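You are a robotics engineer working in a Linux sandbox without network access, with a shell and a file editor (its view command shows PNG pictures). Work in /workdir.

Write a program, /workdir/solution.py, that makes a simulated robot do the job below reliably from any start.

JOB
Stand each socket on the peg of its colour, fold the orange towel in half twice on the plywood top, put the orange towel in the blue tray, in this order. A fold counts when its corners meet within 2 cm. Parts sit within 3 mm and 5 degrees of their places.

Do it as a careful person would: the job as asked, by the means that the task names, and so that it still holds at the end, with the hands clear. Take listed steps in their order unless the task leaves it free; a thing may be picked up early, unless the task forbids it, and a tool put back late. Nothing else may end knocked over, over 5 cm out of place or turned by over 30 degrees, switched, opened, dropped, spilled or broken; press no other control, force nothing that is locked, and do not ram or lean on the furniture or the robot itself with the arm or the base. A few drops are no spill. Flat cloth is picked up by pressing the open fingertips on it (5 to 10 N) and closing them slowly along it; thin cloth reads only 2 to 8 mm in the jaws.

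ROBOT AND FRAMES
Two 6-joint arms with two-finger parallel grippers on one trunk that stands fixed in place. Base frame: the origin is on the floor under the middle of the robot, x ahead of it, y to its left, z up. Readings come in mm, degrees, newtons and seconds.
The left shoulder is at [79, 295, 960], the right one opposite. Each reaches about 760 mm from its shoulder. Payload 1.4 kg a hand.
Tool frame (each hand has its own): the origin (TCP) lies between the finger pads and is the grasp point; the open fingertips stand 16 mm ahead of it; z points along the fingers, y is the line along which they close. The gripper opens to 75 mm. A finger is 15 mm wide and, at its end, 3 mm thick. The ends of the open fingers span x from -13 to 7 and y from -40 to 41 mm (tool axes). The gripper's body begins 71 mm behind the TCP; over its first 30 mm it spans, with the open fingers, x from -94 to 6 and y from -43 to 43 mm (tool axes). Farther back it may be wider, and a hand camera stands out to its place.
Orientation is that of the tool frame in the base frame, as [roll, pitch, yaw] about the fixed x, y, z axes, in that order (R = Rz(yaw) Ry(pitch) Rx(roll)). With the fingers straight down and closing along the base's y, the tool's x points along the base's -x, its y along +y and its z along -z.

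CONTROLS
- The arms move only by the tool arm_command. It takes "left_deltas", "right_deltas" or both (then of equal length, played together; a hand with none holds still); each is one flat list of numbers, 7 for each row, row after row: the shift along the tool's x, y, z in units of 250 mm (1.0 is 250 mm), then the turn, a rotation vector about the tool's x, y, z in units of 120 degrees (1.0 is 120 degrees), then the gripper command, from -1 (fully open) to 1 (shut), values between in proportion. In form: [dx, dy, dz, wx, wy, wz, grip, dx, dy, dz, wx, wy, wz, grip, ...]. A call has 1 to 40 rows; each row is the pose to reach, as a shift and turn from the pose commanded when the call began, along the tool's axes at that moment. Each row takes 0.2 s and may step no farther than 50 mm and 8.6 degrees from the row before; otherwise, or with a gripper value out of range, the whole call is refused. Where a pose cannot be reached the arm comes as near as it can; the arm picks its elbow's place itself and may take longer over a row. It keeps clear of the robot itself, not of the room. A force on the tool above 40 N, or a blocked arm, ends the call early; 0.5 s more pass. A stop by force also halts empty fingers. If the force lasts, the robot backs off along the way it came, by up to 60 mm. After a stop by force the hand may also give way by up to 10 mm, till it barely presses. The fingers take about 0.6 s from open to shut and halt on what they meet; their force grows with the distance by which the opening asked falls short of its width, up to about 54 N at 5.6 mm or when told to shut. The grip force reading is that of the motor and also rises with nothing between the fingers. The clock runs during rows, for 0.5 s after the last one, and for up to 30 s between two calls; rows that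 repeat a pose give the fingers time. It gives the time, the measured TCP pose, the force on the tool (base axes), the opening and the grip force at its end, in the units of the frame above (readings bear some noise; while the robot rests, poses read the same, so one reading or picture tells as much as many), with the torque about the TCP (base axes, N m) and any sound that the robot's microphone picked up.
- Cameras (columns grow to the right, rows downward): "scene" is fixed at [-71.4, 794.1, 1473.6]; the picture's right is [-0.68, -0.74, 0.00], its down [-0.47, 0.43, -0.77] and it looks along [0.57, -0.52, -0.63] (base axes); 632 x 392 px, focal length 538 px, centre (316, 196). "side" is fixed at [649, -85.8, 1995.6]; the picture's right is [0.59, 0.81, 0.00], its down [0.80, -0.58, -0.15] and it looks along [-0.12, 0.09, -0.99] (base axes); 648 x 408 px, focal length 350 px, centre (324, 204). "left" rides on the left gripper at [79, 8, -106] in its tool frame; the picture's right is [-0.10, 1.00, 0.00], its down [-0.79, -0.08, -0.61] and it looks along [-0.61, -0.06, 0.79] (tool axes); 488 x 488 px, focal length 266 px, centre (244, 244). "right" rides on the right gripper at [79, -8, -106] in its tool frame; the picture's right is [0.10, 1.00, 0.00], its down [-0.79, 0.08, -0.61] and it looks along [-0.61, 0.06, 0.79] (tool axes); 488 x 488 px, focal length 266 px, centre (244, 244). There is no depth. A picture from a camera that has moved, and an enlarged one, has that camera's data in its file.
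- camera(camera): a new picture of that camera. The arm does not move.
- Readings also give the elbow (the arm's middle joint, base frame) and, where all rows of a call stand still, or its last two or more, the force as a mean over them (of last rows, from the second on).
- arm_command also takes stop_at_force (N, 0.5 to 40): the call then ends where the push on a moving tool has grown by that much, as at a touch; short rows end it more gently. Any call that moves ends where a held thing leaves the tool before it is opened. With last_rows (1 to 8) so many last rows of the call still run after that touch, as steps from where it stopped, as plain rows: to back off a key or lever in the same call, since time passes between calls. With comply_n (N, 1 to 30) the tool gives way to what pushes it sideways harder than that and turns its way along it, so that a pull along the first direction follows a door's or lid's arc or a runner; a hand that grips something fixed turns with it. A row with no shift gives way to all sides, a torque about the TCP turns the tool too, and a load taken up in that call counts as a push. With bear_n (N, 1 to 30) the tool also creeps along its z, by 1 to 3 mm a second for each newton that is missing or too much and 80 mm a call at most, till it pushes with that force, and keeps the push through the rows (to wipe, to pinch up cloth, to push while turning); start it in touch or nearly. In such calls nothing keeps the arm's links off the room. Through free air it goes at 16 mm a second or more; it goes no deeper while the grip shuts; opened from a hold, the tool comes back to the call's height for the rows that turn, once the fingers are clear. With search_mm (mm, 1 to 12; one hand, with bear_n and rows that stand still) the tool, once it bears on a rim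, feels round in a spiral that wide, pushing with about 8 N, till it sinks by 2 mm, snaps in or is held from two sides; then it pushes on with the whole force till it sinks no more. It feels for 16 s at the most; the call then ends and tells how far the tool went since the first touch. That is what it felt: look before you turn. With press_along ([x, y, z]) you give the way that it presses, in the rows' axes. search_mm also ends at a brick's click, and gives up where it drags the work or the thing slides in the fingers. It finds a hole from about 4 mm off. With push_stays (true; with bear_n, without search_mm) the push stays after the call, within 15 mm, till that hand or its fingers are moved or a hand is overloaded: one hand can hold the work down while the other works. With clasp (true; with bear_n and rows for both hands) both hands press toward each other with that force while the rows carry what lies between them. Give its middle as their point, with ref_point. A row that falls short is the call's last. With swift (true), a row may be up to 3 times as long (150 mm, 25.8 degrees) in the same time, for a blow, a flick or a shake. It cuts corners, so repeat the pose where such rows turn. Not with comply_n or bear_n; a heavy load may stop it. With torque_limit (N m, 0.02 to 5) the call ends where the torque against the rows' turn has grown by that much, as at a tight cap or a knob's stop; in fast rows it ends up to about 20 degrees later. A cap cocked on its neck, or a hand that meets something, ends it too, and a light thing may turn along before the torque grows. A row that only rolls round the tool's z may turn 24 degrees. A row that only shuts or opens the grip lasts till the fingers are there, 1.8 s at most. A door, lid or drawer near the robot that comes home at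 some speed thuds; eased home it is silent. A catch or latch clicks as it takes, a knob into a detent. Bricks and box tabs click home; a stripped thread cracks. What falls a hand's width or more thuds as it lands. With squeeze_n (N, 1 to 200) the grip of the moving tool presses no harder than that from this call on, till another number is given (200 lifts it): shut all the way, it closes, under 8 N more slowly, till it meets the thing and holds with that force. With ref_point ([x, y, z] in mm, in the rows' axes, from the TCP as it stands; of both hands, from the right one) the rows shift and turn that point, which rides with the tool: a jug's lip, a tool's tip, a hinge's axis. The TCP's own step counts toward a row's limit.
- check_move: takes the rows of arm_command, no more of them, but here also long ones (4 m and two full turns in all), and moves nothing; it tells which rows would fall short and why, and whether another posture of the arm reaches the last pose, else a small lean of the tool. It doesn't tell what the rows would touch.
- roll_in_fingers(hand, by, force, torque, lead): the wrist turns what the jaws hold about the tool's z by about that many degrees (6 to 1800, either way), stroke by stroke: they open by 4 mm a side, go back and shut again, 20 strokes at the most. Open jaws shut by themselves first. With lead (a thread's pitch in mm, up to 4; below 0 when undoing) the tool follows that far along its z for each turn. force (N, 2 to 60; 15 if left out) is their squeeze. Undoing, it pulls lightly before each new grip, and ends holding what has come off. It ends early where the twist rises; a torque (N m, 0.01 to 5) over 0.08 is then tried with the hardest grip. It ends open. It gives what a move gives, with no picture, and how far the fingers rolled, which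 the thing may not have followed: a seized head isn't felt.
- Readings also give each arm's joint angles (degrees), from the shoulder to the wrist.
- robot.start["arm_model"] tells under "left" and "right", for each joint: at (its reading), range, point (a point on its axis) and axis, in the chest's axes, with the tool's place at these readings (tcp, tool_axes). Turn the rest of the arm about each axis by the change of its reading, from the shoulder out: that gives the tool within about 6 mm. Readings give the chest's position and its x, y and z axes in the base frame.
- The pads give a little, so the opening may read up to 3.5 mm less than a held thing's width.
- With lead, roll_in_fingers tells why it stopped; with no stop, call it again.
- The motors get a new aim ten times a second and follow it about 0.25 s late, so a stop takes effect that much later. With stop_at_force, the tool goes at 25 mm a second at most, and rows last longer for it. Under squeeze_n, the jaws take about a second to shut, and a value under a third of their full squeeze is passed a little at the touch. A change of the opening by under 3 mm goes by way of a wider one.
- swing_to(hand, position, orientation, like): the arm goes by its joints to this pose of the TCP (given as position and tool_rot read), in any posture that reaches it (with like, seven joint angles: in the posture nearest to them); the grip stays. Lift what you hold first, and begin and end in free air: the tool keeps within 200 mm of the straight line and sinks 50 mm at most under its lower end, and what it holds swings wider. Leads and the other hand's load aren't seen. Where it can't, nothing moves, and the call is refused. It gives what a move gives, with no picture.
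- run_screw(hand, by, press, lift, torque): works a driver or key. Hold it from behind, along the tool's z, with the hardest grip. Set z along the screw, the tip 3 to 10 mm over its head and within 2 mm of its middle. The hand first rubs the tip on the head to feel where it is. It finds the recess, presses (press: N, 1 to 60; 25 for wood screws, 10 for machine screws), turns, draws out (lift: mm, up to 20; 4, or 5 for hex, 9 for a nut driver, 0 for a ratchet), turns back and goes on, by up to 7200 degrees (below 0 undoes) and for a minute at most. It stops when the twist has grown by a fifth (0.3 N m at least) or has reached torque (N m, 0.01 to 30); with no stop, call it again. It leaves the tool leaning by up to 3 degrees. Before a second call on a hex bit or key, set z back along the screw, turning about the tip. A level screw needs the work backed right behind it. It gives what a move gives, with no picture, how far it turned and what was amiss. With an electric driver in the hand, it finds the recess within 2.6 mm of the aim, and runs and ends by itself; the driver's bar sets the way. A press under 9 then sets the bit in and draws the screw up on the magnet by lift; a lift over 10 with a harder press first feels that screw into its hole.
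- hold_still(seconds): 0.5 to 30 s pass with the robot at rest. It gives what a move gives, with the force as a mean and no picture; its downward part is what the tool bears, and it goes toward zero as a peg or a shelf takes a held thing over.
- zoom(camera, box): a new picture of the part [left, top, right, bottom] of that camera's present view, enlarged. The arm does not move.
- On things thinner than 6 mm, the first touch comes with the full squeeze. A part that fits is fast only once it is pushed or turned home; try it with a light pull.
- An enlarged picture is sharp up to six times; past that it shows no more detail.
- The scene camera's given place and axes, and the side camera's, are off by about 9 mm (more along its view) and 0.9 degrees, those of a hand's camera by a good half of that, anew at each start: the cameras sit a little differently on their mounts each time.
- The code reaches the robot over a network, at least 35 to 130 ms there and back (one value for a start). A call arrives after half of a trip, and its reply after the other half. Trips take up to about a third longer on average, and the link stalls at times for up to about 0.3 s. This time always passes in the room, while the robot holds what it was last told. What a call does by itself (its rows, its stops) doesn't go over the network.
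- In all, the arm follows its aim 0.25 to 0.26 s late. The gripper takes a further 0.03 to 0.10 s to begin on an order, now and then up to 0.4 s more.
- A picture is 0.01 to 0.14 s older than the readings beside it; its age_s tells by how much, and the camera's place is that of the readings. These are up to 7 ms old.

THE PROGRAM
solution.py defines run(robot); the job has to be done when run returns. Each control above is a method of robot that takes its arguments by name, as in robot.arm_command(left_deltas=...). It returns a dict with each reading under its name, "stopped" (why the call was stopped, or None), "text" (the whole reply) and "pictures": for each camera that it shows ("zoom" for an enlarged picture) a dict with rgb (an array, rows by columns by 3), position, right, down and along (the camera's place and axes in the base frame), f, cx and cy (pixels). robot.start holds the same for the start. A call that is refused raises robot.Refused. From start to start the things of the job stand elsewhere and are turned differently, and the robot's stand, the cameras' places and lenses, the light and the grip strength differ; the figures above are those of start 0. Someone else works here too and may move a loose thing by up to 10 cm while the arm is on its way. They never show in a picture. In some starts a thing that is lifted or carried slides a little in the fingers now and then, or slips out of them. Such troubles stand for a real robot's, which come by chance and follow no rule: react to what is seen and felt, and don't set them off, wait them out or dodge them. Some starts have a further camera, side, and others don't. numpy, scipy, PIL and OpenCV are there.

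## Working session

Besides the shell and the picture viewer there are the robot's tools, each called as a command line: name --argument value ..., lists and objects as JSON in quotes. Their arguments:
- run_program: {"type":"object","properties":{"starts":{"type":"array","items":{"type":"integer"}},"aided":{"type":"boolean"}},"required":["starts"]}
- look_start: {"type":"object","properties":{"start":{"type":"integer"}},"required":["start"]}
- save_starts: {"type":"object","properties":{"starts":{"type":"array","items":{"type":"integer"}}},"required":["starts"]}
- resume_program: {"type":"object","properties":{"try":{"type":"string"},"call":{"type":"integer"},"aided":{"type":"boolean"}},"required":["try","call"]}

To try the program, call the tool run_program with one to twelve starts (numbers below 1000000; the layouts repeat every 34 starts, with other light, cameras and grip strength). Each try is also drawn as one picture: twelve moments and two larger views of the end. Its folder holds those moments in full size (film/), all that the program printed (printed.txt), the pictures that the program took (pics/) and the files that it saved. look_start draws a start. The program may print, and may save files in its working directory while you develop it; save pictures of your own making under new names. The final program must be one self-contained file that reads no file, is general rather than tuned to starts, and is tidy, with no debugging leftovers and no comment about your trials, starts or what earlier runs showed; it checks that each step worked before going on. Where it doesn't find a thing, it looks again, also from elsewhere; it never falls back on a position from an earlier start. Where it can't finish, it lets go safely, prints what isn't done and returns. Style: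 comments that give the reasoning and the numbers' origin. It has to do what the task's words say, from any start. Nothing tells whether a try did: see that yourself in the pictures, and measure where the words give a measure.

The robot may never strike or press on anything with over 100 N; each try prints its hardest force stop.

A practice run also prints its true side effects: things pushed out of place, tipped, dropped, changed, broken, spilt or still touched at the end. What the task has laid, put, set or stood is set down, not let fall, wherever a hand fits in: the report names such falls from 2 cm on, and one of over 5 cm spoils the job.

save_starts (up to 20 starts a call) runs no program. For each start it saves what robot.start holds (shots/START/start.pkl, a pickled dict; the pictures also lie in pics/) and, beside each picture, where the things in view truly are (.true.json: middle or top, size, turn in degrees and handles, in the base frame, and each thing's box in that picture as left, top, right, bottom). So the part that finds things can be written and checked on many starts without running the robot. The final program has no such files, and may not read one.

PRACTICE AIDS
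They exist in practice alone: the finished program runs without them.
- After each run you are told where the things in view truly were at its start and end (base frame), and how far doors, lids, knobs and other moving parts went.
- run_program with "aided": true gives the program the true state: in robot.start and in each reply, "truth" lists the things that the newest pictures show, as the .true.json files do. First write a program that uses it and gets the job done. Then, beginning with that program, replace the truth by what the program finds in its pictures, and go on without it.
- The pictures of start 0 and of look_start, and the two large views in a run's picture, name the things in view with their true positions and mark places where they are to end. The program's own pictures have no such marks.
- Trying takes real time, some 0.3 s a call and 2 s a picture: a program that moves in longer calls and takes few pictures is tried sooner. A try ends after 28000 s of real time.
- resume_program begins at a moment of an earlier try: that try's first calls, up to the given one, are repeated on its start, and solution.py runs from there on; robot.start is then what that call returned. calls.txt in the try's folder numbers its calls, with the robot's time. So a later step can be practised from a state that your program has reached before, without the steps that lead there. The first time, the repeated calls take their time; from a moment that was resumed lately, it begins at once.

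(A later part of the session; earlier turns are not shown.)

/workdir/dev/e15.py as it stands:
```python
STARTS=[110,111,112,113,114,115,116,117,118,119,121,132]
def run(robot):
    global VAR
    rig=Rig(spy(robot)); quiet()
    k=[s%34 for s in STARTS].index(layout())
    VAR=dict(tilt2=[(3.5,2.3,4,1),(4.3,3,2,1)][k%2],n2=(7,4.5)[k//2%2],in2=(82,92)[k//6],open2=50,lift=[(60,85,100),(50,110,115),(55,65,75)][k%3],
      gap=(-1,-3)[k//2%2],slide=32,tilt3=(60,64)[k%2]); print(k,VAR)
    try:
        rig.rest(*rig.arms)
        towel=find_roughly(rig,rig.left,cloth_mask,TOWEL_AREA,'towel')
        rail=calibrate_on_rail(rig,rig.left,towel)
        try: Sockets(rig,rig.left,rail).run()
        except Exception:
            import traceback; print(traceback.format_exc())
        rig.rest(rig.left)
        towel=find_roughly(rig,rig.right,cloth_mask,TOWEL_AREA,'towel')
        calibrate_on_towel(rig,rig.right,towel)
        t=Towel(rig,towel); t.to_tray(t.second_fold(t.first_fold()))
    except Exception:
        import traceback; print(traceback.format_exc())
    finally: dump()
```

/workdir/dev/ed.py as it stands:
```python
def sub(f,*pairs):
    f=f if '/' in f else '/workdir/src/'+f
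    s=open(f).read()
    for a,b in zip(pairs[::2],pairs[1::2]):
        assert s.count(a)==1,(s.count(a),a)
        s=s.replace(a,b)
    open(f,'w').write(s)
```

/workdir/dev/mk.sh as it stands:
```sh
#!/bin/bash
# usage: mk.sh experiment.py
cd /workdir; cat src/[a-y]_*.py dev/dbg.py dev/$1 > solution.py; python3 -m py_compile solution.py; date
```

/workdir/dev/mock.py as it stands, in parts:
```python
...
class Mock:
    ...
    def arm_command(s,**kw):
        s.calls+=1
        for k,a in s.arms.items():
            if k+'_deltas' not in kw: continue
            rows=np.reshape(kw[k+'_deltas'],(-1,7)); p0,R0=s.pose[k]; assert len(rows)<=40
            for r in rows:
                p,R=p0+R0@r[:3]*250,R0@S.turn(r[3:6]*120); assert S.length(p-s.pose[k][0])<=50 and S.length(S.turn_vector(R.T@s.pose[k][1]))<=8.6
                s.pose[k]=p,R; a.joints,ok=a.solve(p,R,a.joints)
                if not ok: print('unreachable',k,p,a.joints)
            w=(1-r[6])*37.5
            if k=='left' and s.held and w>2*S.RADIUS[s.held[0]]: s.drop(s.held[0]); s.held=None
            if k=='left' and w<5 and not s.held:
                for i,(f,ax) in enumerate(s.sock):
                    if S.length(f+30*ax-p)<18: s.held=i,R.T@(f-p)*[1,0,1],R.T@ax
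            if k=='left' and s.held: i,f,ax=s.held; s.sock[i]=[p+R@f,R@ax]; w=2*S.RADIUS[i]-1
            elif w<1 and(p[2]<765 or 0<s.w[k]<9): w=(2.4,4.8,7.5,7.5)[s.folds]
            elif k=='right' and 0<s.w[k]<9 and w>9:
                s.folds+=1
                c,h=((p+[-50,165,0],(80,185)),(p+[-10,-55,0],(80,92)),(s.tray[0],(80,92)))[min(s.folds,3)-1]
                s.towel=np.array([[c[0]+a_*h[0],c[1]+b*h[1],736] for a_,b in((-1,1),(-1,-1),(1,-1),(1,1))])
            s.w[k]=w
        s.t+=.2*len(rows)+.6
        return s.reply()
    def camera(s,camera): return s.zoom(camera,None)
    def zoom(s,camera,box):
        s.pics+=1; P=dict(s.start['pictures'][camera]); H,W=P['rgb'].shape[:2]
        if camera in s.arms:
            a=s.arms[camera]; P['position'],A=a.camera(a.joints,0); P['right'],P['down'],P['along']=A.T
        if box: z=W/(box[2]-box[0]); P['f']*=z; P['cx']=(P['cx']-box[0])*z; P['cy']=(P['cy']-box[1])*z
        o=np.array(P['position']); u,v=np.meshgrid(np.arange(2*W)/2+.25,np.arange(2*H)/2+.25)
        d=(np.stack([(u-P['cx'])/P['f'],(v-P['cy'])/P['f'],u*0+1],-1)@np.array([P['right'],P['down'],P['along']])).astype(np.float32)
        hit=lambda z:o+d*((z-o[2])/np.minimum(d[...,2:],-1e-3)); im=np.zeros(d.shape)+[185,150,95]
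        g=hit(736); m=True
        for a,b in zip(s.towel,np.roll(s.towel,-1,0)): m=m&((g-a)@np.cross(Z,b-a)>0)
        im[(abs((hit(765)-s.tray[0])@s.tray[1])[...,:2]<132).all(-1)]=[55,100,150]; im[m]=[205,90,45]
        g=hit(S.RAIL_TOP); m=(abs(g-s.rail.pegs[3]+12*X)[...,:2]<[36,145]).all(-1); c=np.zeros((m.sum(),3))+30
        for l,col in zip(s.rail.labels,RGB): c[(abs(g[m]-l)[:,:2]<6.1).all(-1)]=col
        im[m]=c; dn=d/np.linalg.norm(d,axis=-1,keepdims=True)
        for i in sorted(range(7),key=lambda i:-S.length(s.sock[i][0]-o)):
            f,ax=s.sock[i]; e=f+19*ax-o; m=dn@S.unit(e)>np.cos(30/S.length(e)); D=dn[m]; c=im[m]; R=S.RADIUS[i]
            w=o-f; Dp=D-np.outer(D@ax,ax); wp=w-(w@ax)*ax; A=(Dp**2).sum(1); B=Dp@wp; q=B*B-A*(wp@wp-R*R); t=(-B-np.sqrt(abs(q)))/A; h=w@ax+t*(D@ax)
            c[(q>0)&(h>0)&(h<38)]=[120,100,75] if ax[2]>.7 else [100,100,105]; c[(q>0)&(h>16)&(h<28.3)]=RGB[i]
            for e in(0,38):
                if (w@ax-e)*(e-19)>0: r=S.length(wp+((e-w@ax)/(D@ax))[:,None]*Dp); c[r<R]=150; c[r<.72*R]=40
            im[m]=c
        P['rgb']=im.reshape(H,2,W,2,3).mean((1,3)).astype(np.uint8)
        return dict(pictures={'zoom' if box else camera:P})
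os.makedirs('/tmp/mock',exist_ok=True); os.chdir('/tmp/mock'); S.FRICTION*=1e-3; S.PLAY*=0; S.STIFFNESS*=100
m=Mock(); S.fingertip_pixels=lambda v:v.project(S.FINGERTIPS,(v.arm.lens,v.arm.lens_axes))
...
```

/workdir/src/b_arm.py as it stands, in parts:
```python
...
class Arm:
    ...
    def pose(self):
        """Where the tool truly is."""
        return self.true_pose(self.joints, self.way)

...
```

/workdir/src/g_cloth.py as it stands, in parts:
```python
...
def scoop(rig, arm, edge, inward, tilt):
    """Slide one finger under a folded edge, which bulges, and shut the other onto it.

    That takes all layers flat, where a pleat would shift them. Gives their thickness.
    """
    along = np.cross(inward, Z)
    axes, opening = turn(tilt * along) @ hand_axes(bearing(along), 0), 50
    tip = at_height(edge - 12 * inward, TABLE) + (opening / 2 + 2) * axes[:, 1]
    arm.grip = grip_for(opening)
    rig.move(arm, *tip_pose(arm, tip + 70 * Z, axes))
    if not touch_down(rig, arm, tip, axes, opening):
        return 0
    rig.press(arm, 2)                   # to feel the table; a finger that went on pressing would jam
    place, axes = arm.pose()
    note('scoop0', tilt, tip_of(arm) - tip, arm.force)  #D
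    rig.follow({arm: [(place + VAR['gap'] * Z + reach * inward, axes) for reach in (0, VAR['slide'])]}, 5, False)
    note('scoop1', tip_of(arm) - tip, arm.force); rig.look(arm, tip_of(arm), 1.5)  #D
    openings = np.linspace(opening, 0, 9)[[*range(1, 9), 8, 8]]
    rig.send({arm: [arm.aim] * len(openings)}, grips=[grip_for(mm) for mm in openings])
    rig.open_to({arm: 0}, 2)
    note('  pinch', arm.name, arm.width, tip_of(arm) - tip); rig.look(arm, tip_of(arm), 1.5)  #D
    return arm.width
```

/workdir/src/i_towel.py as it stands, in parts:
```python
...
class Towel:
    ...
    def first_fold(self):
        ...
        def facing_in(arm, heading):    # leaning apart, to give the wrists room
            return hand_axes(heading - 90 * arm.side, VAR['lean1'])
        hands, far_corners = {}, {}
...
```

```bash
cd /workdir && sed -i "s/VAR\['lean1'\]/10/" src/i_towel.py && sed -i "s/k=\[s%34 for s in STARTS\].index(layout())/k=([s%34 for s in STARTS]+[layout()]).index(layout())%12/" dev/e15.py && sed -i "s#os.makedirs('/tmp/mock',exist_ok=True); os.chdir('/tmp/mock')#os.makedirs(f'/tmp/mock{n}',exist_ok=True); os.chdir(f'/tmp/mock{n}'); S.dump=lambda:0#" dev/mock.py && bash dev/mk.sh e15.py && cat > dev/mockall.sh <<'E'
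#!/bin/bash
cd /workdir; echo $@ | tr ' ' '\n' | OMP_NUM_THREADS=1 OPENBLAS_NUM_THREADS=1 xargs -P2 -I{} sh -c 'python3 dev/mock.py {} > /tmp/m{}.txt 2>&1; echo {} $(grep -c unreachable /tmp/m{}.txt) $(grep "check\|Trouble\|Error\|reach far\|inside\|^sim\|None" /tmp/m{}.txt | cut -c1-60)'
E
timeout 570 bash dev/mockall.sh 30 8 12 7 28 31 11 25 29 9 13 6 27 1 19 20 26 18 16 23 0 17
```

```text
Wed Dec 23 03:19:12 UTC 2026
8 0 127 check {0, 1, 2, 3, 4, 5, 6} 169 far right 2.4 None 170 far left 2.4 None 172 far right 2.4 None 173 far left 2.4 None 175 far right 2.4 None 176 far left 2.4 None raise Trouble("the towel's far corners cannot be made ou S.Trouble: the towel's far corners cannot be made out sim 234.00000000000009 calls 111 pics 58 real 17.30923366546
30 0 211 check {0, 1, 2, 3, 4, 5, 6} 253 far right 2.4 None 254 far left 2.4 None 256 far right 2.4 None 257 far left 2.4 None 259 far right 2.4 None 265 far left 2.4 None raise Trouble("the towel's far corners cannot be made ou S.Trouble: the towel's far corners cannot be made out sim 236.2000000000001 calls 110 pics 94 real 28.561248779296
12 0 126 check {0, 1, 2, 3, 4, 5, 6} 168 far right 2.4 None 169 far left 2.4 None 171 far right 2.4 None 172 far left 2.4 None 174 far right 2.4 None 175 far left 2.4 None raise Trouble("the towel's far corners cannot be made ou S.Trouble: the towel's far corners cannot be made out sim 229.00000000000009 calls 110 pics 58 real 17.57157588005
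7 0 136 check {0, 1, 2, 3, 4, 5, 6} 178 far right 2.4 None 179 far left 2.4 None 181 far right 2.4 None 182 far left 2.4 None 184 far right 2.4 None 185 far left 2.4 None raise Trouble("the towel's far corners cannot be made ou S.Trouble: the towel's far corners cannot be made out sim 229.40000000000006 calls 110 pics 62 real 18.59015059471
28 0 136 check {0, 1, 2, 3, 4, 5, 6} 178 far right 2.4 None 179 far left 2.4 None 181 far right 2.4 None 182 far left 2.4 None 184 far right 2.4 None 185 far left 2.4 None raise Trouble("the towel's far corners cannot be made ou S.Trouble: the towel's far corners cannot be made out sim 229.60000000000008 calls 110 pics 62 real 18.97766709327
31 0 143 check {0, 1, 2, 3, 4, 5, 6} 185 far right 2.4 None 186 far left 2.4 None 188 far right 2.4 None 189 far left 2.4 None 191 far right 2.4 None 192 far left 2.4 None raise Trouble("the towel's far corners cannot be made ou S.Trouble: the towel's far corners cannot be made out sim 238.00000000000006 calls 114 pics 65 real 19.65292024612
11 0 126 check {0, 1, 2, 3, 4, 5, 6} 168 far right 2.4 None 169 far left 2.4 None 171 far right 2.4 None 172 far left 2.4 None 174 far right 2.4 None 175 far left 2.4 None raise Trouble("the towel's far corners cannot be made ou S.Trouble: the towel's far corners cannot be made out sim 227.40000000000003 calls 110 pics 58 real 17.52550554275
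25 0 125 check {0, 1, 2, 3, 4, 5, 6} 167 far right 2.4 None 168 far left 2.4 None 170 far right 2.4 None 171 far left 2.4 None 173 far right 2.4 None 174 far left 2.4 None raise Trouble("the towel's far corners cannot be made ou S.Trouble: the towel's far corners cannot be made out sim 228.80000000000004 calls 109 pics 58 real 17.58203768730
29 0 126 check {0, 1, 2, 3, 4, 5, 6} 168 far right 2.4 None 169 far left 2.4 None 171 far right 2.4 None 172 far left 2.4 None 174 far right 2.4 None 175 far left 2.4 None raise Trouble("the towel's far corners cannot be made ou S.Trouble: the towel's far corners cannot be made out sim 232.80000000000013 calls 110 pics 58 real 17.33833789825
9 0 127 check {0, 1, 2, 3, 4, 5, 6} 169 far right 2.4 None 170 far left 2.4 None 172 far right 2.4 None 173 far left 2.4 None 175 far right 2.4 None 176 far left 2.4 None raise Trouble("the towel's far corners cannot be made ou S.Trouble: the towel's far corners cannot be made out sim 235.20000000000007 calls 111 pics 58 real 17.87437176704
13 0 126 check {0, 1, 2, 3, 4, 5, 6} 168 far right 2.4 None 169 far left 2.4 None 171 far right 2.4 None 172 far left 2.4 None 174 far right 2.4 None 175 far left 2.4 None raise Trouble("the towel's far corners cannot be made ou S.Trouble: the towel's far corners cannot be made out sim 232.80000000000004 calls 110 pics 58 real 17.61909222602
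6 0 211 check {0, 1, 2, 3, 4, 5, 6} 253 far right 2.4 None 254 far left 2.4 None 256 far right 2.4 None 257 far left 2.4 None 259 far right 2.4 None 265 far left 2.4 None raise Trouble("the towel's far corners cannot be made ou S.Trouble: the towel's far corners cannot be made out sim 234.4000000000001 calls 110 pics 94 real 29.284090518951
27 0 211 check {0, 1, 2, 3, 4, 5, 6} 253 far right 2.4 None 254 far left 2.4 None 256 far right 2.4 None 257 far left 2.4 None 259 far right 2.4 None 265 far left 2.4 None raise Trouble("the towel's far corners cannot be made ou S.Trouble: the towel's far corners cannot be made out sim 233.8000000000001 calls 110 pics 94 real 30.143714904785
19 0 126 check {0, 1, 2, 3, 4, 5, 6} 168 far right 2.4 None 169 far left 2.4 None 171 far right 2.4 None 172 far left 2.4 None 174 far right 2.4 None 175 far left 2.4 None raise Trouble("the towel's far corners cannot be made ou S.Trouble: the towel's far corners cannot be made out sim 231.2000000000001 calls 110 pics 58 real 19.717931747436
1 0 212 check {0, 1, 2, 3, 4, 5, 6} 254 far right 2.4 None 255 far left 2.4 None 257 far right 2.4 None 258 far left 2.4 None 260 far right 2.4 None 261 far left 2.4 None raise Trouble("the towel's far corners cannot be made ou S.Trouble: the towel's far corners cannot be made out sim 239.40000000000006 calls 111 pics 92 real 31.84430956840
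20 0 127 check {0, 1, 2, 3, 4, 5, 6} 169 far right 2.4 None 170 far left 2.4 None 172 far right 2.4 None 173 far left 2.4 None 175 far right 2.4 None 176 far left 2.4 None raise Trouble("the towel's far corners cannot be made ou S.Trouble: the towel's far corners cannot be made out sim 240.00000000000014 calls 111 pics 58 real 18.85603070259
26 0 126 check {0, 1, 2, 3, 4, 5, 6} 168 far right 2.4 None 169 far left 2.4 None 171 far right 2.4 None 172 far left 2.4 None 174 far right 2.4 None 175 far left 2.4 None raise Trouble("the towel's far corners cannot be made ou S.Trouble: the towel's far corners cannot be made out sim 226.6000000000001 calls 110 pics 58 real 19.386219263076
18 0 126 check {0, 1, 2, 3, 4, 5, 6} 168 far right 2.4 None 169 far left 2.4 None 171 far right 2.4 None 172 far left 2.4 None 174 far right 2.4 None 175 far left 2.4 None raise Trouble("the towel's far corners cannot be made ou S.Trouble: the towel's far corners cannot be made out sim 232.19999999999996 calls 110 pics 58 real 19.02232646942
16 0 125 check {0, 1, 2, 3, 4, 5, 6} 167 far right 2.4 None 168 far left 2.4 None 170 far right 2.4 None 171 far left 2.4 None 173 far right 2.4 None 174 far left 2.4 None raise Trouble("the towel's far corners cannot be made ou S.Trouble: the towel's far corners cannot be made out sim 228.60000000000002 calls 109 pics 58 real 19.21828842163
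23 0 132 check {0, 1, 2, 3, 4, 5, 6} 174 far right 2.4 None 175 far left 2.4 None 177 far right 2.4 None 178 far left 2.4 None 180 far right 2.4 None 181 far left 2.4 None raise Trouble("the towel's far corners cannot be made ou S.Trouble: the towel's far corners cannot be made out sim 235.39999999999992 calls 111 pics 60 real 19.05432415008
0 0 126 check {0, 1, 2, 3, 4, 5, 6} 168 far right 2.4 None 169 far left 2.4 None 171 far right 2.4 None 172 far left 2.4 None 174 far right 2.4 None 175 far left 2.4 None raise Trouble("the towel's far corners cannot be made ou S.Trouble: the towel's far corners cannot be made out sim 234.00000000000009 calls 110 pics 58 real 18.69881224632
17 0 137 check {0, 1, 2, 3, 4, 5, 6} 179 far right 2.4 None 180 far left 2.4 None 182 far right 2.4 None 183 far left 2.4 None 185 far right 2.4 None 186 far left 2.4 None raise Trouble("the towel's far corners cannot be made ou S.Trouble: the towel's far corners cannot be made out sim 236.40000000000012 calls 111 pics 62 real 19.31004047393
```

```bash
cd /workdir && python3 - <<'E'
import sys; sys.path.insert(0,'dev')
from ed import sub
sub('dev/mock.py',"        s.t+=.2*len(rows)+.6\n","""        if not s.folds and all(0<w<9 for w in s.w.values()) and p[2]>870 and not hasattr(s,'dragged'):
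            s.dragged=1; c=(s.pose['left'][0]+s.pose['right'][0])/2+[130,0,0]; s.towel=np.array([[c[0]+a_*90,c[1]+b*185,736] for a_,b in((-1,1),(-1,-1),(1,-1),(1,1))])
        s.t+=.2*len(rows)+.6
""","        P['rgb']=im","        if camera in s.arms: p,R=s.pose[camera]; P['position']=p+R@s.arms[camera].lens\n        P['rgb']=im","p+[-50,165,0]","p+[-45,132,0]")
sub('dev/mockall.sh','"check\\|Trouble\\|Error\\|reach far\\|inside\\|^sim\\|None"','"check\\|Trouble:\\|Error\\|^the\\|inside"')
E
timeout 570 bash dev/mockall.sh 30 8 12 7 28 31 11 25 29 9 13 6 27 1 19 20 26 18 16 23 0 17
```

```text
8 0 127 check {0, 1, 2, 3, 4, 5, 6} 245 inside [-35.6 -26.6 -36.8 -26.6]
30 0 126 check {0, 1, 2, 3, 4, 5, 6} 244 inside [-25.5 -35.4 -27.6 -36.4]
12 0 126 check {0, 1, 2, 3, 4, 5, 6} 244 inside [-28.7 -20.8 -28.7 -21.2]
7 0 126 check {0, 1, 2, 3, 4, 5, 6} 240 inside [-30.5 -22.8 -32.7 -23.1]
28 0 126 check {0, 1, 2, 3, 4, 5, 6} 246 inside [-32. -43.3 -32.1 -44.4]
31 0 133 check {0, 1, 2, 3, 4, 5, 6} 251 inside [-28.8 -38. -28.6 -39.2]
11 0 126 check {0, 1, 2, 3, 4, 5, 6} 244 inside [-43.7 -38. -43.7 -39.9]
25 0 125 check {0, 1, 2, 3, 4, 5, 6} 243 inside [-43.3 -33.1 -45.6 -33.1]
29 0 126 check {0, 1, 2, 3, 4, 5, 6} 240 inside [-37.8 -45.6 -37.6 -45.8]
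9 0 127 check {0, 1, 2, 3, 4, 5, 6} 245 inside [-15.3 -20.7 -15.6 -22.9]
13 0 126 check {0, 1, 2, 3, 4, 5, 6} 248 inside [-34.5 -25.7 -36.1 -25.6]
6 0 126 check {0, 1, 2, 3, 4, 5, 6} 240 inside [-42. -40. -40. -42.]
27 0 126 check {0, 1, 2, 3, 4, 5, 6} 244 inside [-22.2 -30.3 -21.9 -31.2]
1 0 127 check {0, 1, 2, 3, 4, 5, 6} 264 inside [-43.5 -37.9 -43.2 -40.2]
19 0 126 check {0, 1, 2, 3, 4, 5, 6} 244 inside [-35.6 -46.1 -35.2 -46.5]
20 0 127 check {0, 1, 2, 3, 4, 5, 6} 245 inside [-31.9 -42.5 -32.2 -42.9]
26 0 126 check {0, 1, 2, 3, 4, 5, 6} 244 inside [-38.1 -29.9 -38.5 -29.5]
18 0 126 check {0, 1, 2, 3, 4, 5, 6} 244 inside [-20. -26.1 -20. -27.7]
16 0 125 check {0, 1, 2, 3, 4, 5, 6} 245 inside [-28.7 -37.9 -28.4 -38.9]
23 0 127 check {0, 1, 2, 3, 4, 5, 6} 245 inside [-35.3 -46.5 -35.1 -46.9]
0 0 126 check {0, 1, 2, 3, 4, 5, 6} 244 inside [-37. -44.7 -40.2 -45.6]
17 0 127 check {0, 1, 2, 3, 4, 5, 6} 245 inside [-39.6 -30.9 -41.7 -30.6]
```

```bash
cd /workdir && sed -i "s/note('scoop0', tilt, /note('scoop0', tilt, np.degrees(np.arcsin(axes[2, :2])), /" src/g_cloth.py && bash dev/mk.sh e15.py && for n in 7 1 9; do python3 dev/mock.py $n | grep scoop0; done
```

```text
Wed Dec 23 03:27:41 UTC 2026
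217 scoop0 60 [ 0. 60.] [-0.  -0.  -1.1] [0 0 0]
218 scoop0 60 [ 0. 60.] [-0.  -0.  -1.1] [0 0 0]
232 scoop0 60 [ 0. 60.] [-0.  -0.  -1.1] [0 0 0]
222 scoop0 64 [ 0. 64.] [-0.  -0.  -1.1] [0 0 0]
```

run_program --starts '[110,111,112,113,114,115,116,117,118,119,121,132]' --aided true

```text
start 110: the program ran to its end; ended at 393 s after 264 calls; force stops 0; side effects: none; picture: runs/017_start110/film.png
truly, at the start (base frame, mm): orange banded socket middle [468.0, 206.0, 754.0], turned 117.0 degrees; purple banded socket middle [366.0, 360.0, 754.0], turned 102.0 degrees; yellow banded socket middle [374.0, 275.0, 754.0], turned -30.0 degrees; green banded socket middle [470.0, 267.0, 754.0], turned -86.0 degrees; blue banded socket middle [414.0, 361.0, 754.0], turned -172.0 degrees; red banded socket middle [475.0, 484.0, 754.0], turned -53.0 degrees; white banded socket middle [414.0, 189.0, 754.0], turned -178.0 degrees; orange towel middle [530.0, -35.0, 736.0], its own corners [[350.0, 129.0, 736.0], [395.0, -238.0, 736.0], [710.0, -200.0, 736.0], [664.0, 167.0, 736.0]], 99% lying open; plywood top top [580.0, -20.0, 735.0], turned -90.0 degrees; blue tray top [635.0, -409.0, 739.0], turned -102.0 degrees
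truly, at the end (base frame, mm): orange banded socket middle [555.0, 429.0, 766.0], turned 145.0 degrees; purple banded socket middle [554.0, 395.0, 766.0], turned 102.0 degrees; yellow banded socket middle [555.0, 359.0, 766.0], turned -20.0 degrees; green banded socket middle [553.0, 322.0, 766.0], turned -79.0 degrees; blue banded socket middle [555.0, 284.0, 766.0], turned 176.0 degrees; red banded socket middle [554.0, 245.0, 766.0], turned -78.0 degrees; white banded socket middle [555.0, 202.0, 766.0], turned -171.0 degrees; orange towel middle [639.0, -425.0, 743.0], its own corners [[746.0, -377.0, 742.0], [744.0, -370.0, 743.0], [742.0, -390.0, 748.0], [744.0, -371.0, 740.0]], 26% lying open; plywood top top [580.0, -20.0, 735.0], turned -90.0 degrees; blue tray top [635.0, -409.0, 739.0], turned -102.0 degrees; blue tray middle [635.0, -409.0, 750.0], turned -102.0 degrees; lid middle [605.0, -840.0, 814.0], turned -85.0 degrees

start 111: the program ran to its end; ended at 404 s after 278 calls; force stops 0; side effects: none; picture: runs/017_start111/film.png
truly, at the start (base frame, mm): orange banded socket middle [365.0, 467.0, 754.0], turned 93.0 degrees; purple banded socket middle [314.0, 493.0, 754.0], turned -8.0 degrees; yellow banded socket middle [301.0, 263.0, 754.0], turned 93.0 degrees; green banded socket middle [419.0, 459.0, 754.0], turned 21.0 degrees; blue banded socket middle [416.0, 274.0, 754.0], turned 31.0 degrees; red banded socket middle [313.0, 361.0, 754.0], turned 26.0 degrees; white banded socket middle [350.0, 581.0, 754.0], turned -56.0 degrees; orange towel middle [480.0, 65.0, 736.0], its own corners [[300.0, 229.0, 736.0], [345.0, -138.0, 736.0], [660.0, -100.0, 736.0], [614.0, 267.0, 736.0]], 99% lying open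; plywood top top [530.0, 80.0, 735.0], turned -90.0 degrees; blue tray top [501.0, -339.0, 739.0], turned -64.0 degrees; socket set leaflet middle [684.0, 485.0, 868.0], turned -90.0 degrees
truly, at the end (base frame, mm): orange banded socket middle [504.0, 530.0, 766.0], turned 87.0 degrees; purple banded socket middle [504.0, 496.0, 766.0], turned -19.0 degrees; yellow banded socket middle [503.0, 459.0, 766.0], turned 122.0 degrees; green banded socket middle [503.0, 422.0, 766.0], turned 13.0 degrees; blue banded socket middle [504.0, 385.0, 766.0], turned 47.0 degrees; red banded socket middle [504.0, 345.0, 766.0], turned 21.0 degrees; white banded socket middle [504.0, 302.0, 766.0], turned -100.0 degrees; orange towel middle [498.0, -358.0, 743.0], its own corners [[524.0, -244.0, 742.0], [525.0, -242.0, 743.0], [524.0, -244.0, 745.0], [525.0, -247.0, 740.0]], 26% lying open; plywood top top [530.0, 80.0, 735.0], turned -90.0 degrees; blue tray top [501.0, -339.0, 739.0], turned -64.0 degrees; blue tray middle [501.0, -339.0, 750.0], turned -64.0 degrees; lid middle [555.0, -740.0, 814.0], turned -85.0 degrees

start 112: the program ran to its end; ended at 461 s after 303 calls; force stops 0; side effects: none; picture: runs/017_start112/film.png
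truly, at the start (base frame, mm): orange banded socket middle [400.0, 396.0, 754.0], turned 91.0 degrees; purple banded socket middle [472.0, 356.0, 754.0], turned 7.0 degrees; yellow banded socket middle [467.0, 302.0, 754.0], turned 168.0 degrees; green banded socket middle [496.0, 251.0, 754.0], turned -159.0 degrees; blue banded socket middle [421.0, 354.0, 754.0], turned 10.0 degrees; red banded socket middle [355.0, 494.0, 754.0], turned 67.0 degrees; white banded socket middle [556.0, 492.0, 754.0], turned -85.0 degrees; orange towel middle [530.0, -35.0, 736.0], its own corners [[350.0, 129.0, 736.0], [395.0, -238.0, 736.0], [710.0, -200.0, 736.0], [664.0, 167.0, 736.0]], 99% lying open; plywood top top [580.0, -20.0, 735.0], turned -90.0 degrees; blue tray top [536.0, -414.0, 739.0], turned -92.0 degrees
truly, at the end (base frame, mm): orange banded socket middle [554.0, 429.0, 766.0], turned 91.0 degrees; purple banded socket middle [553.0, 394.0, 766.0], turned 10.0 degrees; yellow banded socket middle [554.0, 359.0, 766.0], turned 174.0 degrees; green banded socket middle [554.0, 321.0, 766.0], turned -147.0 degrees; blue banded socket middle [555.0, 284.0, 766.0], turned -1.0 degrees; red banded socket middle [554.0, 244.0, 766.0], turned 28.0 degrees; white banded socket middle [553.0, 203.0, 766.0], turned -117.0 degrees; orange towel middle [528.0, -425.0, 744.0], its own corners [[605.0, -337.0, 742.0], [618.0, -349.0, 740.0], [612.0, -353.0, 748.0], [604.0, -338.0, 740.0]], 26% lying open; plywood top top [580.0, -20.0, 735.0], turned -90.0 degrees; blue tray top [536.0, -414.0, 739.0], turned -92.0 degrees; blue tray middle [536.0, -414.0, 750.0], turned -92.0 degrees

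start 113: the program ran to its end; ended at 418 s after 297 calls; force stops 0; side effects: none; picture: runs/017_start113/film.png
truly, at the start (base frame, mm): orange banded socket middle [264.0, 437.0, 754.0], turned -132.0 degrees; purple banded socket middle [367.0, 566.0, 754.0], turned 80.0 degrees; yellow banded socket middle [350.0, 451.0, 754.0], turned -91.0 degrees; green banded socket middle [311.0, 475.0, 754.0], turned 173.0 degrees; blue banded socket middle [291.0, 226.0, 754.0], turned 66.0 degrees; red banded socket middle [343.0, 384.0, 754.0], turned 127.0 degrees; white banded socket middle [350.0, 245.0, 754.0], turned 53.0 degrees; orange towel middle [430.0, 15.0, 736.0], its own corners [[250.0, 179.0, 736.0], [295.0, -188.0, 736.0], [610.0, -150.0, 736.0], [564.0, 217.0, 736.0]], 99% lying open; plywood top top [480.0, 30.0, 735.0], turned -90.0 degrees; blue tray top [409.0, -361.0, 739.0], turned -92.0 degrees; socket set leaflet middle [624.0, 443.0, 868.0], turned -91.0 degrees
truly, at the end (base frame, mm): orange banded socket middle [453.0, 479.0, 766.0], turned -161.0 degrees; purple banded socket middle [454.0, 445.0, 766.0], turned 58.0 degrees; yellow banded socket middle [453.0, 409.0, 766.0], turned -103.0 degrees; green banded socket middle [454.0, 372.0, 766.0], turned 149.0 degrees; blue banded socket middle [454.0, 335.0, 766.0], turned 89.0 degrees; red banded socket middle [454.0, 295.0, 766.0], turned 109.0 degrees; white banded socket middle [455.0, 252.0, 766.0], turned 57.0 degrees; orange towel middle [402.0, -370.0, 743.0], its own corners [[476.0, -276.0, 742.0], [480.0, -284.0, 743.0], [480.0, -287.0, 745.0], [474.0, -278.0, 740.0]], 26% lying open; plywood top top [480.0, 30.0, 735.0], turned -90.0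 degrees; blue tray top [409.0, -361.0, 739.0], turned -92.0 degrees; blue tray middle [409.0, -361.0, 750.0], turned -92.0 degrees; socket set leaflet middle [624.0, 443.0, 868.0], turned -91.0 degrees; lid middle [505.0, -790.0, 814.0], turned -85.0 degrees

start 114: the program ran to its end; ended at 420 s after 269 calls; force stops 0; side effects: none; picture: runs/017_start114/film.png
truly, at the start (base frame, mm): orange banded socket middle [371.0, 387.0, 754.0], turned 134.0 degrees; purple banded socket middle [487.0, 313.0, 754.0], turned 173.0 degrees; yellow banded socket middle [390.0, 483.0, 754.0], turned 108.0 degrees; green banded socket middle [440.0, 357.0, 754.0], turned -110.0 degrees; blue banded socket middle [425.0, 417.0, 754.0], turned 152.0 degrees; red banded socket middle [396.0, 276.0, 754.0], turned -91.0 degrees; white banded socket middle [395.0, 178.0, 754.0], turned 176.0 degrees; orange towel middle [530.0, -35.0, 736.0], its own corners [[350.0, 129.0, 736.0], [395.0, -238.0, 736.0], [710.0, -200.0, 736.0], [664.0, 167.0, 736.0]], 99% lying open; plywood top top [580.0, -20.0, 735.0], turned -90.0 degrees; blue tray top [628.0, -422.0, 739.0], turned -109.0 degrees
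truly, at the end (base frame, mm): orange banded socket middle [555.0, 430.0, 766.0], turned 134.0 degrees; purple banded socket middle [554.0, 394.0, 766.0], turned -178.0 degrees; yellow banded socket middle [554.0, 359.0, 766.0], turned 86.0 degrees; green banded socket middle [554.0, 322.0, 766.0], turned -115.0 degrees; blue banded socket middle [555.0, 285.0, 766.0], turned 133.0 degrees; red banded socket middle [554.0, 245.0, 766.0], turned -91.0 degrees; white banded socket middle [554.0, 202.0, 766.0], turned -175.0 degrees; orange towel middle [629.0, -447.0, 743.0], its own corners [[742.0, -414.0, 742.0], [740.0, -400.0, 744.0], [736.0, -413.0, 751.0], [740.0, -416.0, 740.0]], 26% lying open; plywood top top [580.0, -20.0, 735.0], turned -90.0 degrees; blue tray top [628.0, -422.0, 739.0], turned -109.0 degrees; blue tray middle [628.0, -422.0, 750.0], turned -109.0 degrees; lid middle [605.0, -840.0, 814.0], turned -85.0 degrees

start 115: the program ran to its end; ended at 477 s after 307 calls; force stops 0; side effects: none; picture: runs/017_start115/film.png
truly, at the start (base frame, mm): orange banded socket middle [316.0, 132.0, 754.0], turned -158.0 degrees; purple banded socket middle [464.0, 455.0, 754.0], turned -102.0 degrees; yellow banded socket middle [396.0, 67.0, 754.0], turned 172.0 degrees; green banded socket middle [347.0, 277.0, 754.0], turned -147.0 degrees; blue banded socket middle [299.0, 283.0, 754.0], turned 110.0 degrees; red banded socket middle [345.0, 206.0, 754.0], turned -124.0 degrees; white banded socket middle [416.0, 125.0, 754.0], turned 115.0 degrees; orange towel middle [480.0, -135.0, 736.0], its own corners [[300.0, 29.0, 736.0], [344.0, -338.0, 736.0], [660.0, -300.0, 736.0], [614.0, 67.0, 736.0]], 99%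 lying open; plywood top top [530.0, -120.0, 735.0], turned -90.0 degrees; blue tray top [463.0, -527.0, 739.0], turned -103.0 degrees
truly, at the end (base frame, mm): orange banded socket middle [503.0, 329.0, 766.0], turned -120.0 degrees; purple banded socket middle [504.0, 295.0, 766.0], turned -124.0 degrees; yellow banded socket middle [504.0, 258.0, 766.0], turned -158.0 degrees; green banded socket middle [504.0, 223.0, 766.0], turned -154.0 degrees; blue banded socket middle [504.0, 184.0, 766.0], turned 97.0 degrees; red banded socket middle [504.0, 145.0, 766.0], turned -121.0 degrees; white banded socket middle [504.0, 102.0, 766.0], turned 119.0 degrees; orange towel middle [462.0, -533.0, 744.0], its own corners [[554.0, -455.0, 743.0], [559.0, -470.0, 743.0], [558.0, -472.0, 745.0], [552.0, -456.0, 740.0]], 26% lying open; plywood top top [530.0, -120.0, 735.0], turned -90.0 degrees; blue tray top [463.0, -527.0, 739.0], turned -103.0 degrees; blue tray middle [463.0, -527.0, 750.0], turned -103.0 degrees; socket set leaflet middle [677.0, 285.0, 868.0], turned -90.0 degrees; lid middle [555.0, -940.0, 814.0], turned -85.0 degrees

start 116: the program ran to its end; ended at 408 s after 273 calls; force stops 0; side effects: none; picture: runs/017_start116/film.png
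truly, at the start (base frame, mm): orange banded socket middle [444.0, 333.0, 754.0], turned -75.0 degrees; purple banded socket middle [408.0, 106.0, 754.0], turned 89.0 degrees; yellow banded socket middle [469.0, 260.0, 754.0], turned 16.0 degrees; green banded socket middle [478.0, 411.0, 754.0], turned 109.0 degrees; blue banded socket middle [453.0, 165.0, 754.0], turned -161.0 degrees; red banded socket middle [384.0, 347.0, 754.0], turned 74.0 degrees; white banded socket middle [366.0, 176.0, 754.0], turned 76.0 degrees; orange towel middle [530.0, -85.0, 736.0], its own corners [[350.0, 79.0, 736.0], [395.0, -288.0, 736.0], [710.0, -250.0, 736.0], [664.0, 117.0, 736.0]], 99% lying open; plywood top top [580.0, -70.0, 735.0], turned -90.0 degrees; blue tray top [531.0, -452.0, 739.0], turned -84.0 degrees
truly, at the end (base frame, mm): orange banded socket middle [554.0, 379.0, 766.0], turned -68.0 degrees; purple banded socket middle [554.0, 344.0, 766.0], turned 122.0 degrees; yellow banded socket middle [554.0, 308.0, 766.0], turned 23.0 degrees; green banded socket middle [555.0, 272.0, 766.0], turned 91.0 degrees; blue banded socket middle [555.0, 234.0, 766.0], turned -149.0 degrees; red banded socket middle [555.0, 195.0, 766.0], turned 63.0 degrees; white banded socket middle [554.0, 152.0, 766.0], turned 90.0 degrees; orange towel middle [523.0, -460.0, 744.0], its own corners [[596.0, -364.0, 742.0], [596.0, -371.0, 743.0], [594.0, -371.0, 745.0], [595.0, -366.0, 740.0]], 25% lying open; plywood top top [580.0, -70.0, 735.0], turned -90.0 degrees; blue tray top [531.0, -452.0, 739.0], turned -84.0 degrees; blue tray middle [531.0, -452.0, 750.0], turned -84.0 degrees

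start 117: the program ran to its end; ended at 419 s after 291 calls; force stops 1, the hardest at 40 N; side effects: none; picture: runs/017_start117/film.png
truly, at the start (base frame, mm): orange banded socket middle [375.0, 99.0, 754.0], turned 15.0 degrees; purple banded socket middle [406.0, 336.0, 754.0], turned 24.0 degrees; yellow banded socket middle [376.0, 149.0, 754.0], turned -79.0 degrees; green banded socket middle [432.0, 279.0, 754.0], turned 164.0 degrees; blue banded socket middle [473.0, 156.0, 754.0], turned -162.0 degrees; red banded socket middle [391.0, 218.0, 754.0], turned 33.0 degrees; white banded socket middle [440.0, 475.0, 754.0], turned -9.0 degrees; orange towel middle [530.0, -85.0, 736.0], its own corners [[350.0, 79.0, 736.0], [395.0, -288.0, 736.0], [710.0, -250.0, 736.0], [664.0, 117.0, 736.0]], 99% lying open; plywood top top [580.0, -70.0, 735.0], turned -90.0 degrees; blue tray top [484.0, -467.0, 739.0], turned -91.0 degrees; blue tray middle [484.0, -467.0, 750.0], turned -91.0 degrees
truly, at the end (base frame, mm): orange banded socket middle [554.0, 379.0, 766.0], turned 55.0 degrees; purple banded socket middle [553.0, 344.0, 766.0], turned 21.0 degrees; yellow banded socket middle [554.0, 309.0, 766.0], turned -53.0 degrees; green banded socket middle [554.0, 273.0, 766.0], turned 163.0 degrees; blue banded socket middle [554.0, 235.0, 766.0], turned -150.0 degrees; red banded socket middle [554.0, 195.0, 766.0], turned 38.0 degrees; white banded socket middle [555.0, 153.0, 766.0], turned -52.0 degrees; orange towel middle [478.0, -471.0, 743.0], its own corners [[561.0, -379.0, 743.0], [561.0, -397.0, 742.0], [559.0, -398.0, 744.0], [560.0, -380.0, 740.0]], 27% lying open; plywood top top [580.0, -70.0, 735.0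], turned -90.0 degrees; blue tray top [484.0, -467.0, 739.0], turned -91.0 degrees; blue tray middle [484.0, -467.0, 750.0], turned -91.0 degrees

start 118: the program ran to its end; ended at 702 s after 444 calls; force stops 0; side effects: none; picture: runs/017_start118/film.png
truly, at the start (base frame, mm): orange banded socket middle [403.0, 542.0, 754.0], turned 162.0 degrees; purple banded socket middle [349.0, 279.0, 754.0], turned -16.0 degrees; yellow banded socket middle [431.0, 261.0, 754.0], turned -140.0 degrees; green banded socket middle [397.0, 182.0, 754.0], turned -163.0 degrees; blue banded socket middle [371.0, 365.0, 754.0], turned -144.0 degrees; red banded socket middle [426.0, 435.0, 754.0], turned -36.0 degrees; white banded socket middle [471.0, 511.0, 754.0], turned -59.0 degrees; orange towel middle [480.0, -35.0, 736.0], its own corners [[300.0, 129.0, 736.0], [345.0, -238.0, 736.0], [660.0, -200.0, 736.0], [614.0, 167.0, 736.0]], 99% lying open; plywood top top [530.0, -20.0, 735.0], turned -90.0 degrees; blue tray top [516.0, -402.0, 739.0], turned -79.0 degrees
truly, at the end (base frame, mm): orange banded socket middle [503.0, 429.0, 766.0], turned 143.0 degrees; purple banded socket middle [504.0, 395.0, 766.0], turned 0.0 degrees; yellow banded socket middle [445.0, 354.0, 746.0], turned 164.0 degrees; green banded socket middle [503.0, 322.0, 766.0], turned -140.0 degrees; blue banded socket middle [505.0, 284.0, 766.0], turned -155.0 degrees; red banded socket middle [504.0, 245.0, 766.0], turned -61.0 degrees; white banded socket middle [504.0, 202.0, 766.0], turned -98.0 degrees; orange towel middle [513.0, -425.0, 743.0], its own corners [[574.0, -322.0, 742.0], [574.0, -327.0, 743.0], [573.0, -329.0, 746.0], [574.0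, -324.0, 740.0]], 26% lying open; plywood top top [530.0, -20.0, 735.0], turned -90.0 degrees; blue tray top [516.0, -402.0, 739.0], turned -79.0 degrees; blue tray middle [516.0, -402.0, 750.0], turned -79.0 degrees; socket set leaflet middle [661.0, 385.0, 868.0], turned -89.0 degrees; lid middle [555.0, -840.0, 814.0], turned -85.0 degrees

start 119: the program ran to its end; ended at 408 s after 271 calls; force stops 0; side effects: none; picture: runs/017_start119/film.png
truly, at the start (base frame, mm): orange banded socket middle [473.0, 525.0, 754.0], turned -108.0 degrees; purple banded socket middle [368.0, 272.0, 754.0], turned 28.0 degrees; yellow banded socket middle [446.0, 249.0, 754.0], turned 142.0 degrees; green banded socket middle [361.0, 319.0, 754.0], turned 26.0 degrees; blue banded socket middle [385.0, 456.0, 754.0], turned 117.0 degrees; red banded socket middle [515.0, 585.0, 754.0], turned 56.0 degrees; white banded socket middle [426.0, 384.0, 754.0], turned 0.0 degrees; orange towel middle [530.0, 15.0, 736.0], its own corners [[350.0, 179.0, 736.0], [395.0, -188.0, 736.0], [710.0, -150.0, 736.0], [664.0, 217.0, 736.0]], 99% lying open; plywood top top [580.0, 30.0, 735.0], turned -90.0 degrees; blue tray top [595.0, -376.0, 739.0], turned -99.0 degrees
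truly, at the end (base frame, mm): orange banded socket middle [554.0, 479.0, 766.0], turned -118.0 degrees; purple banded socket middle [555.0, 444.0, 766.0], turned 50.0 degrees; yellow banded socket middle [554.0, 408.0, 766.0], turned 162.0 degrees; green banded socket middle [554.0, 372.0, 766.0], turned 31.0 degrees; blue banded socket middle [554.0, 334.0, 766.0], turned 95.0 degrees; red banded socket middle [554.0, 295.0, 766.0], turned 25.0 degrees; white banded socket middle [554.0, 253.0, 766.0], turned -17.0 degrees; orange towel middle [594.0, -387.0, 743.0], its own corners [[693.0, -323.0, 742.0], [693.0, -322.0, 743.0], [690.0, -323.0, 745.0], [691.0, -325.0, 740.0]], 26% lying open; plywood top top [580.0, 30.0, 735.0], turned -90.0 degrees; blue tray top [595.0, -376.0, 739.0], turned -99.0 degrees; blue tray middle [595.0, -376.0, 750.0], turned -99.0 degrees; lid middle [605.0, -790.0, 814.0], turned -85.0 degrees

start 121: the program ran to its end; ended at 420 s after 284 calls; force stops 0; side effects: none; picture: runs/017_start121/film.png
truly, at the start (base frame, mm): orange banded socket middle [301.0, 406.0, 754.0], turned 25.0 degrees; purple banded socket middle [318.0, 279.0, 754.0], turned 147.0 degrees; yellow banded socket middle [340.0, 511.0, 754.0], turned -141.0 degrees; green banded socket middle [345.0, 337.0, 754.0], turned -17.0 degrees; blue banded socket middle [282.0, 189.0, 754.0], turned -131.0 degrees; red banded socket middle [276.0, 352.0, 754.0], turned 159.0 degrees; white banded socket middle [368.0, 222.0, 754.0], turned 152.0 degrees; orange towel middle [430.0, -35.0, 736.0], its own corners [[250.0, 129.0, 736.0], [295.0, -238.0, 736.0], [610.0, -200.0, 736.0], [564.0, 168.0, 736.0]], 99% lying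 open; plywood top top [480.0, -20.0, 735.0], turned -90.0 degrees; blue tray top [478.0, -423.0, 739.0], turned -86.0 degrees; socket set leaflet middle [621.0, 392.0, 868.0], turned -92.0 degrees
truly, at the end (base frame, mm): orange banded socket middle [454.0, 429.0, 766.0], turned 0.0 degrees; purple banded socket middle [454.0, 394.0, 766.0], turned 166.0 degrees; yellow banded socket middle [453.0, 359.0, 766.0], turned -172.0 degrees; green banded socket middle [454.0, 322.0, 766.0], turned -21.0 degrees; blue banded socket middle [454.0, 285.0, 766.0], turned -110.0 degrees; red banded socket middle [454.0, 245.0, 766.0], turned 120.0 degrees; white banded socket middle [454.0, 202.0, 766.0], turned 153.0 degrees; orange towel middle [477.0, -431.0, 743.0], its own corners [[547.0, -330.0, 742.0], [552.0, -345.0, 743.0], [551.0, -347.0, 745.0], [546.0, -332.0, 740.0]], 27% lying open; plywood top top [480.0, -20.0, 735.0], turned -90.0 degrees; blue tray top [478.0, -423.0, 739.0], turned -86.0 degrees; blue tray middle [478.0, -423.0, 750.0], turned -86.0 degrees; socket set leaflet middle [621.0, 392.0, 868.0], turned -92.0 degrees; lid middle [505.0, -840.0, 814.0], turned -85.0 degrees

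start 132: the program ran to its end; ended at 395 s after 265 calls; force stops 0; side effects: none; picture: runs/017_start132/film.png
truly, at the start (base frame, mm): orange banded socket middle [518.0, 356.0, 754.0], turned 124.0 degrees; purple banded socket middle [478.0, 170.0, 754.0], turned -9.0 degrees; yellow banded socket middle [392.0, 391.0, 754.0], turned 153.0 degrees; green banded socket middle [468.0, 113.0, 754.0], turned 100.0 degrees; blue banded socket middle [544.0, 290.0, 754.0], turned -159.0 degrees; red banded socket middle [513.0, 500.0, 754.0], turned -94.0 degrees; white banded socket middle [475.0, 297.0, 754.0], turned -9.0 degrees; orange towel middle [580.0, -85.0, 736.0], its own corners [[400.0, 79.0, 736.0], [445.0, -288.0, 736.0], [760.0, -250.0, 736.0], [714.0, 117.0, 736.0]], 99% lying open; plywood top top [630.0, -70.0, 735.0], turned -90.0 degrees; blue tray top [672.0, -467.0, 739.0], turned -77.0 degrees
truly, at the end (base frame, mm): orange banded socket middle [604.0, 379.0, 766.0], turned 125.0 degrees; purple banded socket middle [605.0, 345.0, 766.0], turned 13.0 degrees; yellow banded socket middle [603.0, 309.0, 766.0], turned 138.0 degrees; green banded socket middle [604.0, 272.0, 766.0], turned 121.0 degrees; blue banded socket middle [604.0, 234.0, 766.0], turned -164.0 degrees; red banded socket middle [604.0, 195.0, 766.0], turned -126.0 degrees; white banded socket middle [604.0, 152.0, 766.0], turned -23.0 degrees; orange towel middle [652.0, -472.0, 743.0], its own corners [[718.0, -368.0, 743.0], [725.0, -386.0, 742.0], [724.0, -389.0, 745.0], [718.0, -369.0, 740.0]], 27% lying open; plywood top top [630.0, -70.0, 735.0], turned -90.0 degrees; blue tray top [672.0, -467.0, 739.0], turned -77.0 degrees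; blue tray middle [672.0, -467.0, 750.0], turned -77.0 degrees; lid middle [655.0, -890.0, 814.0], turned -85.0 degrees
```

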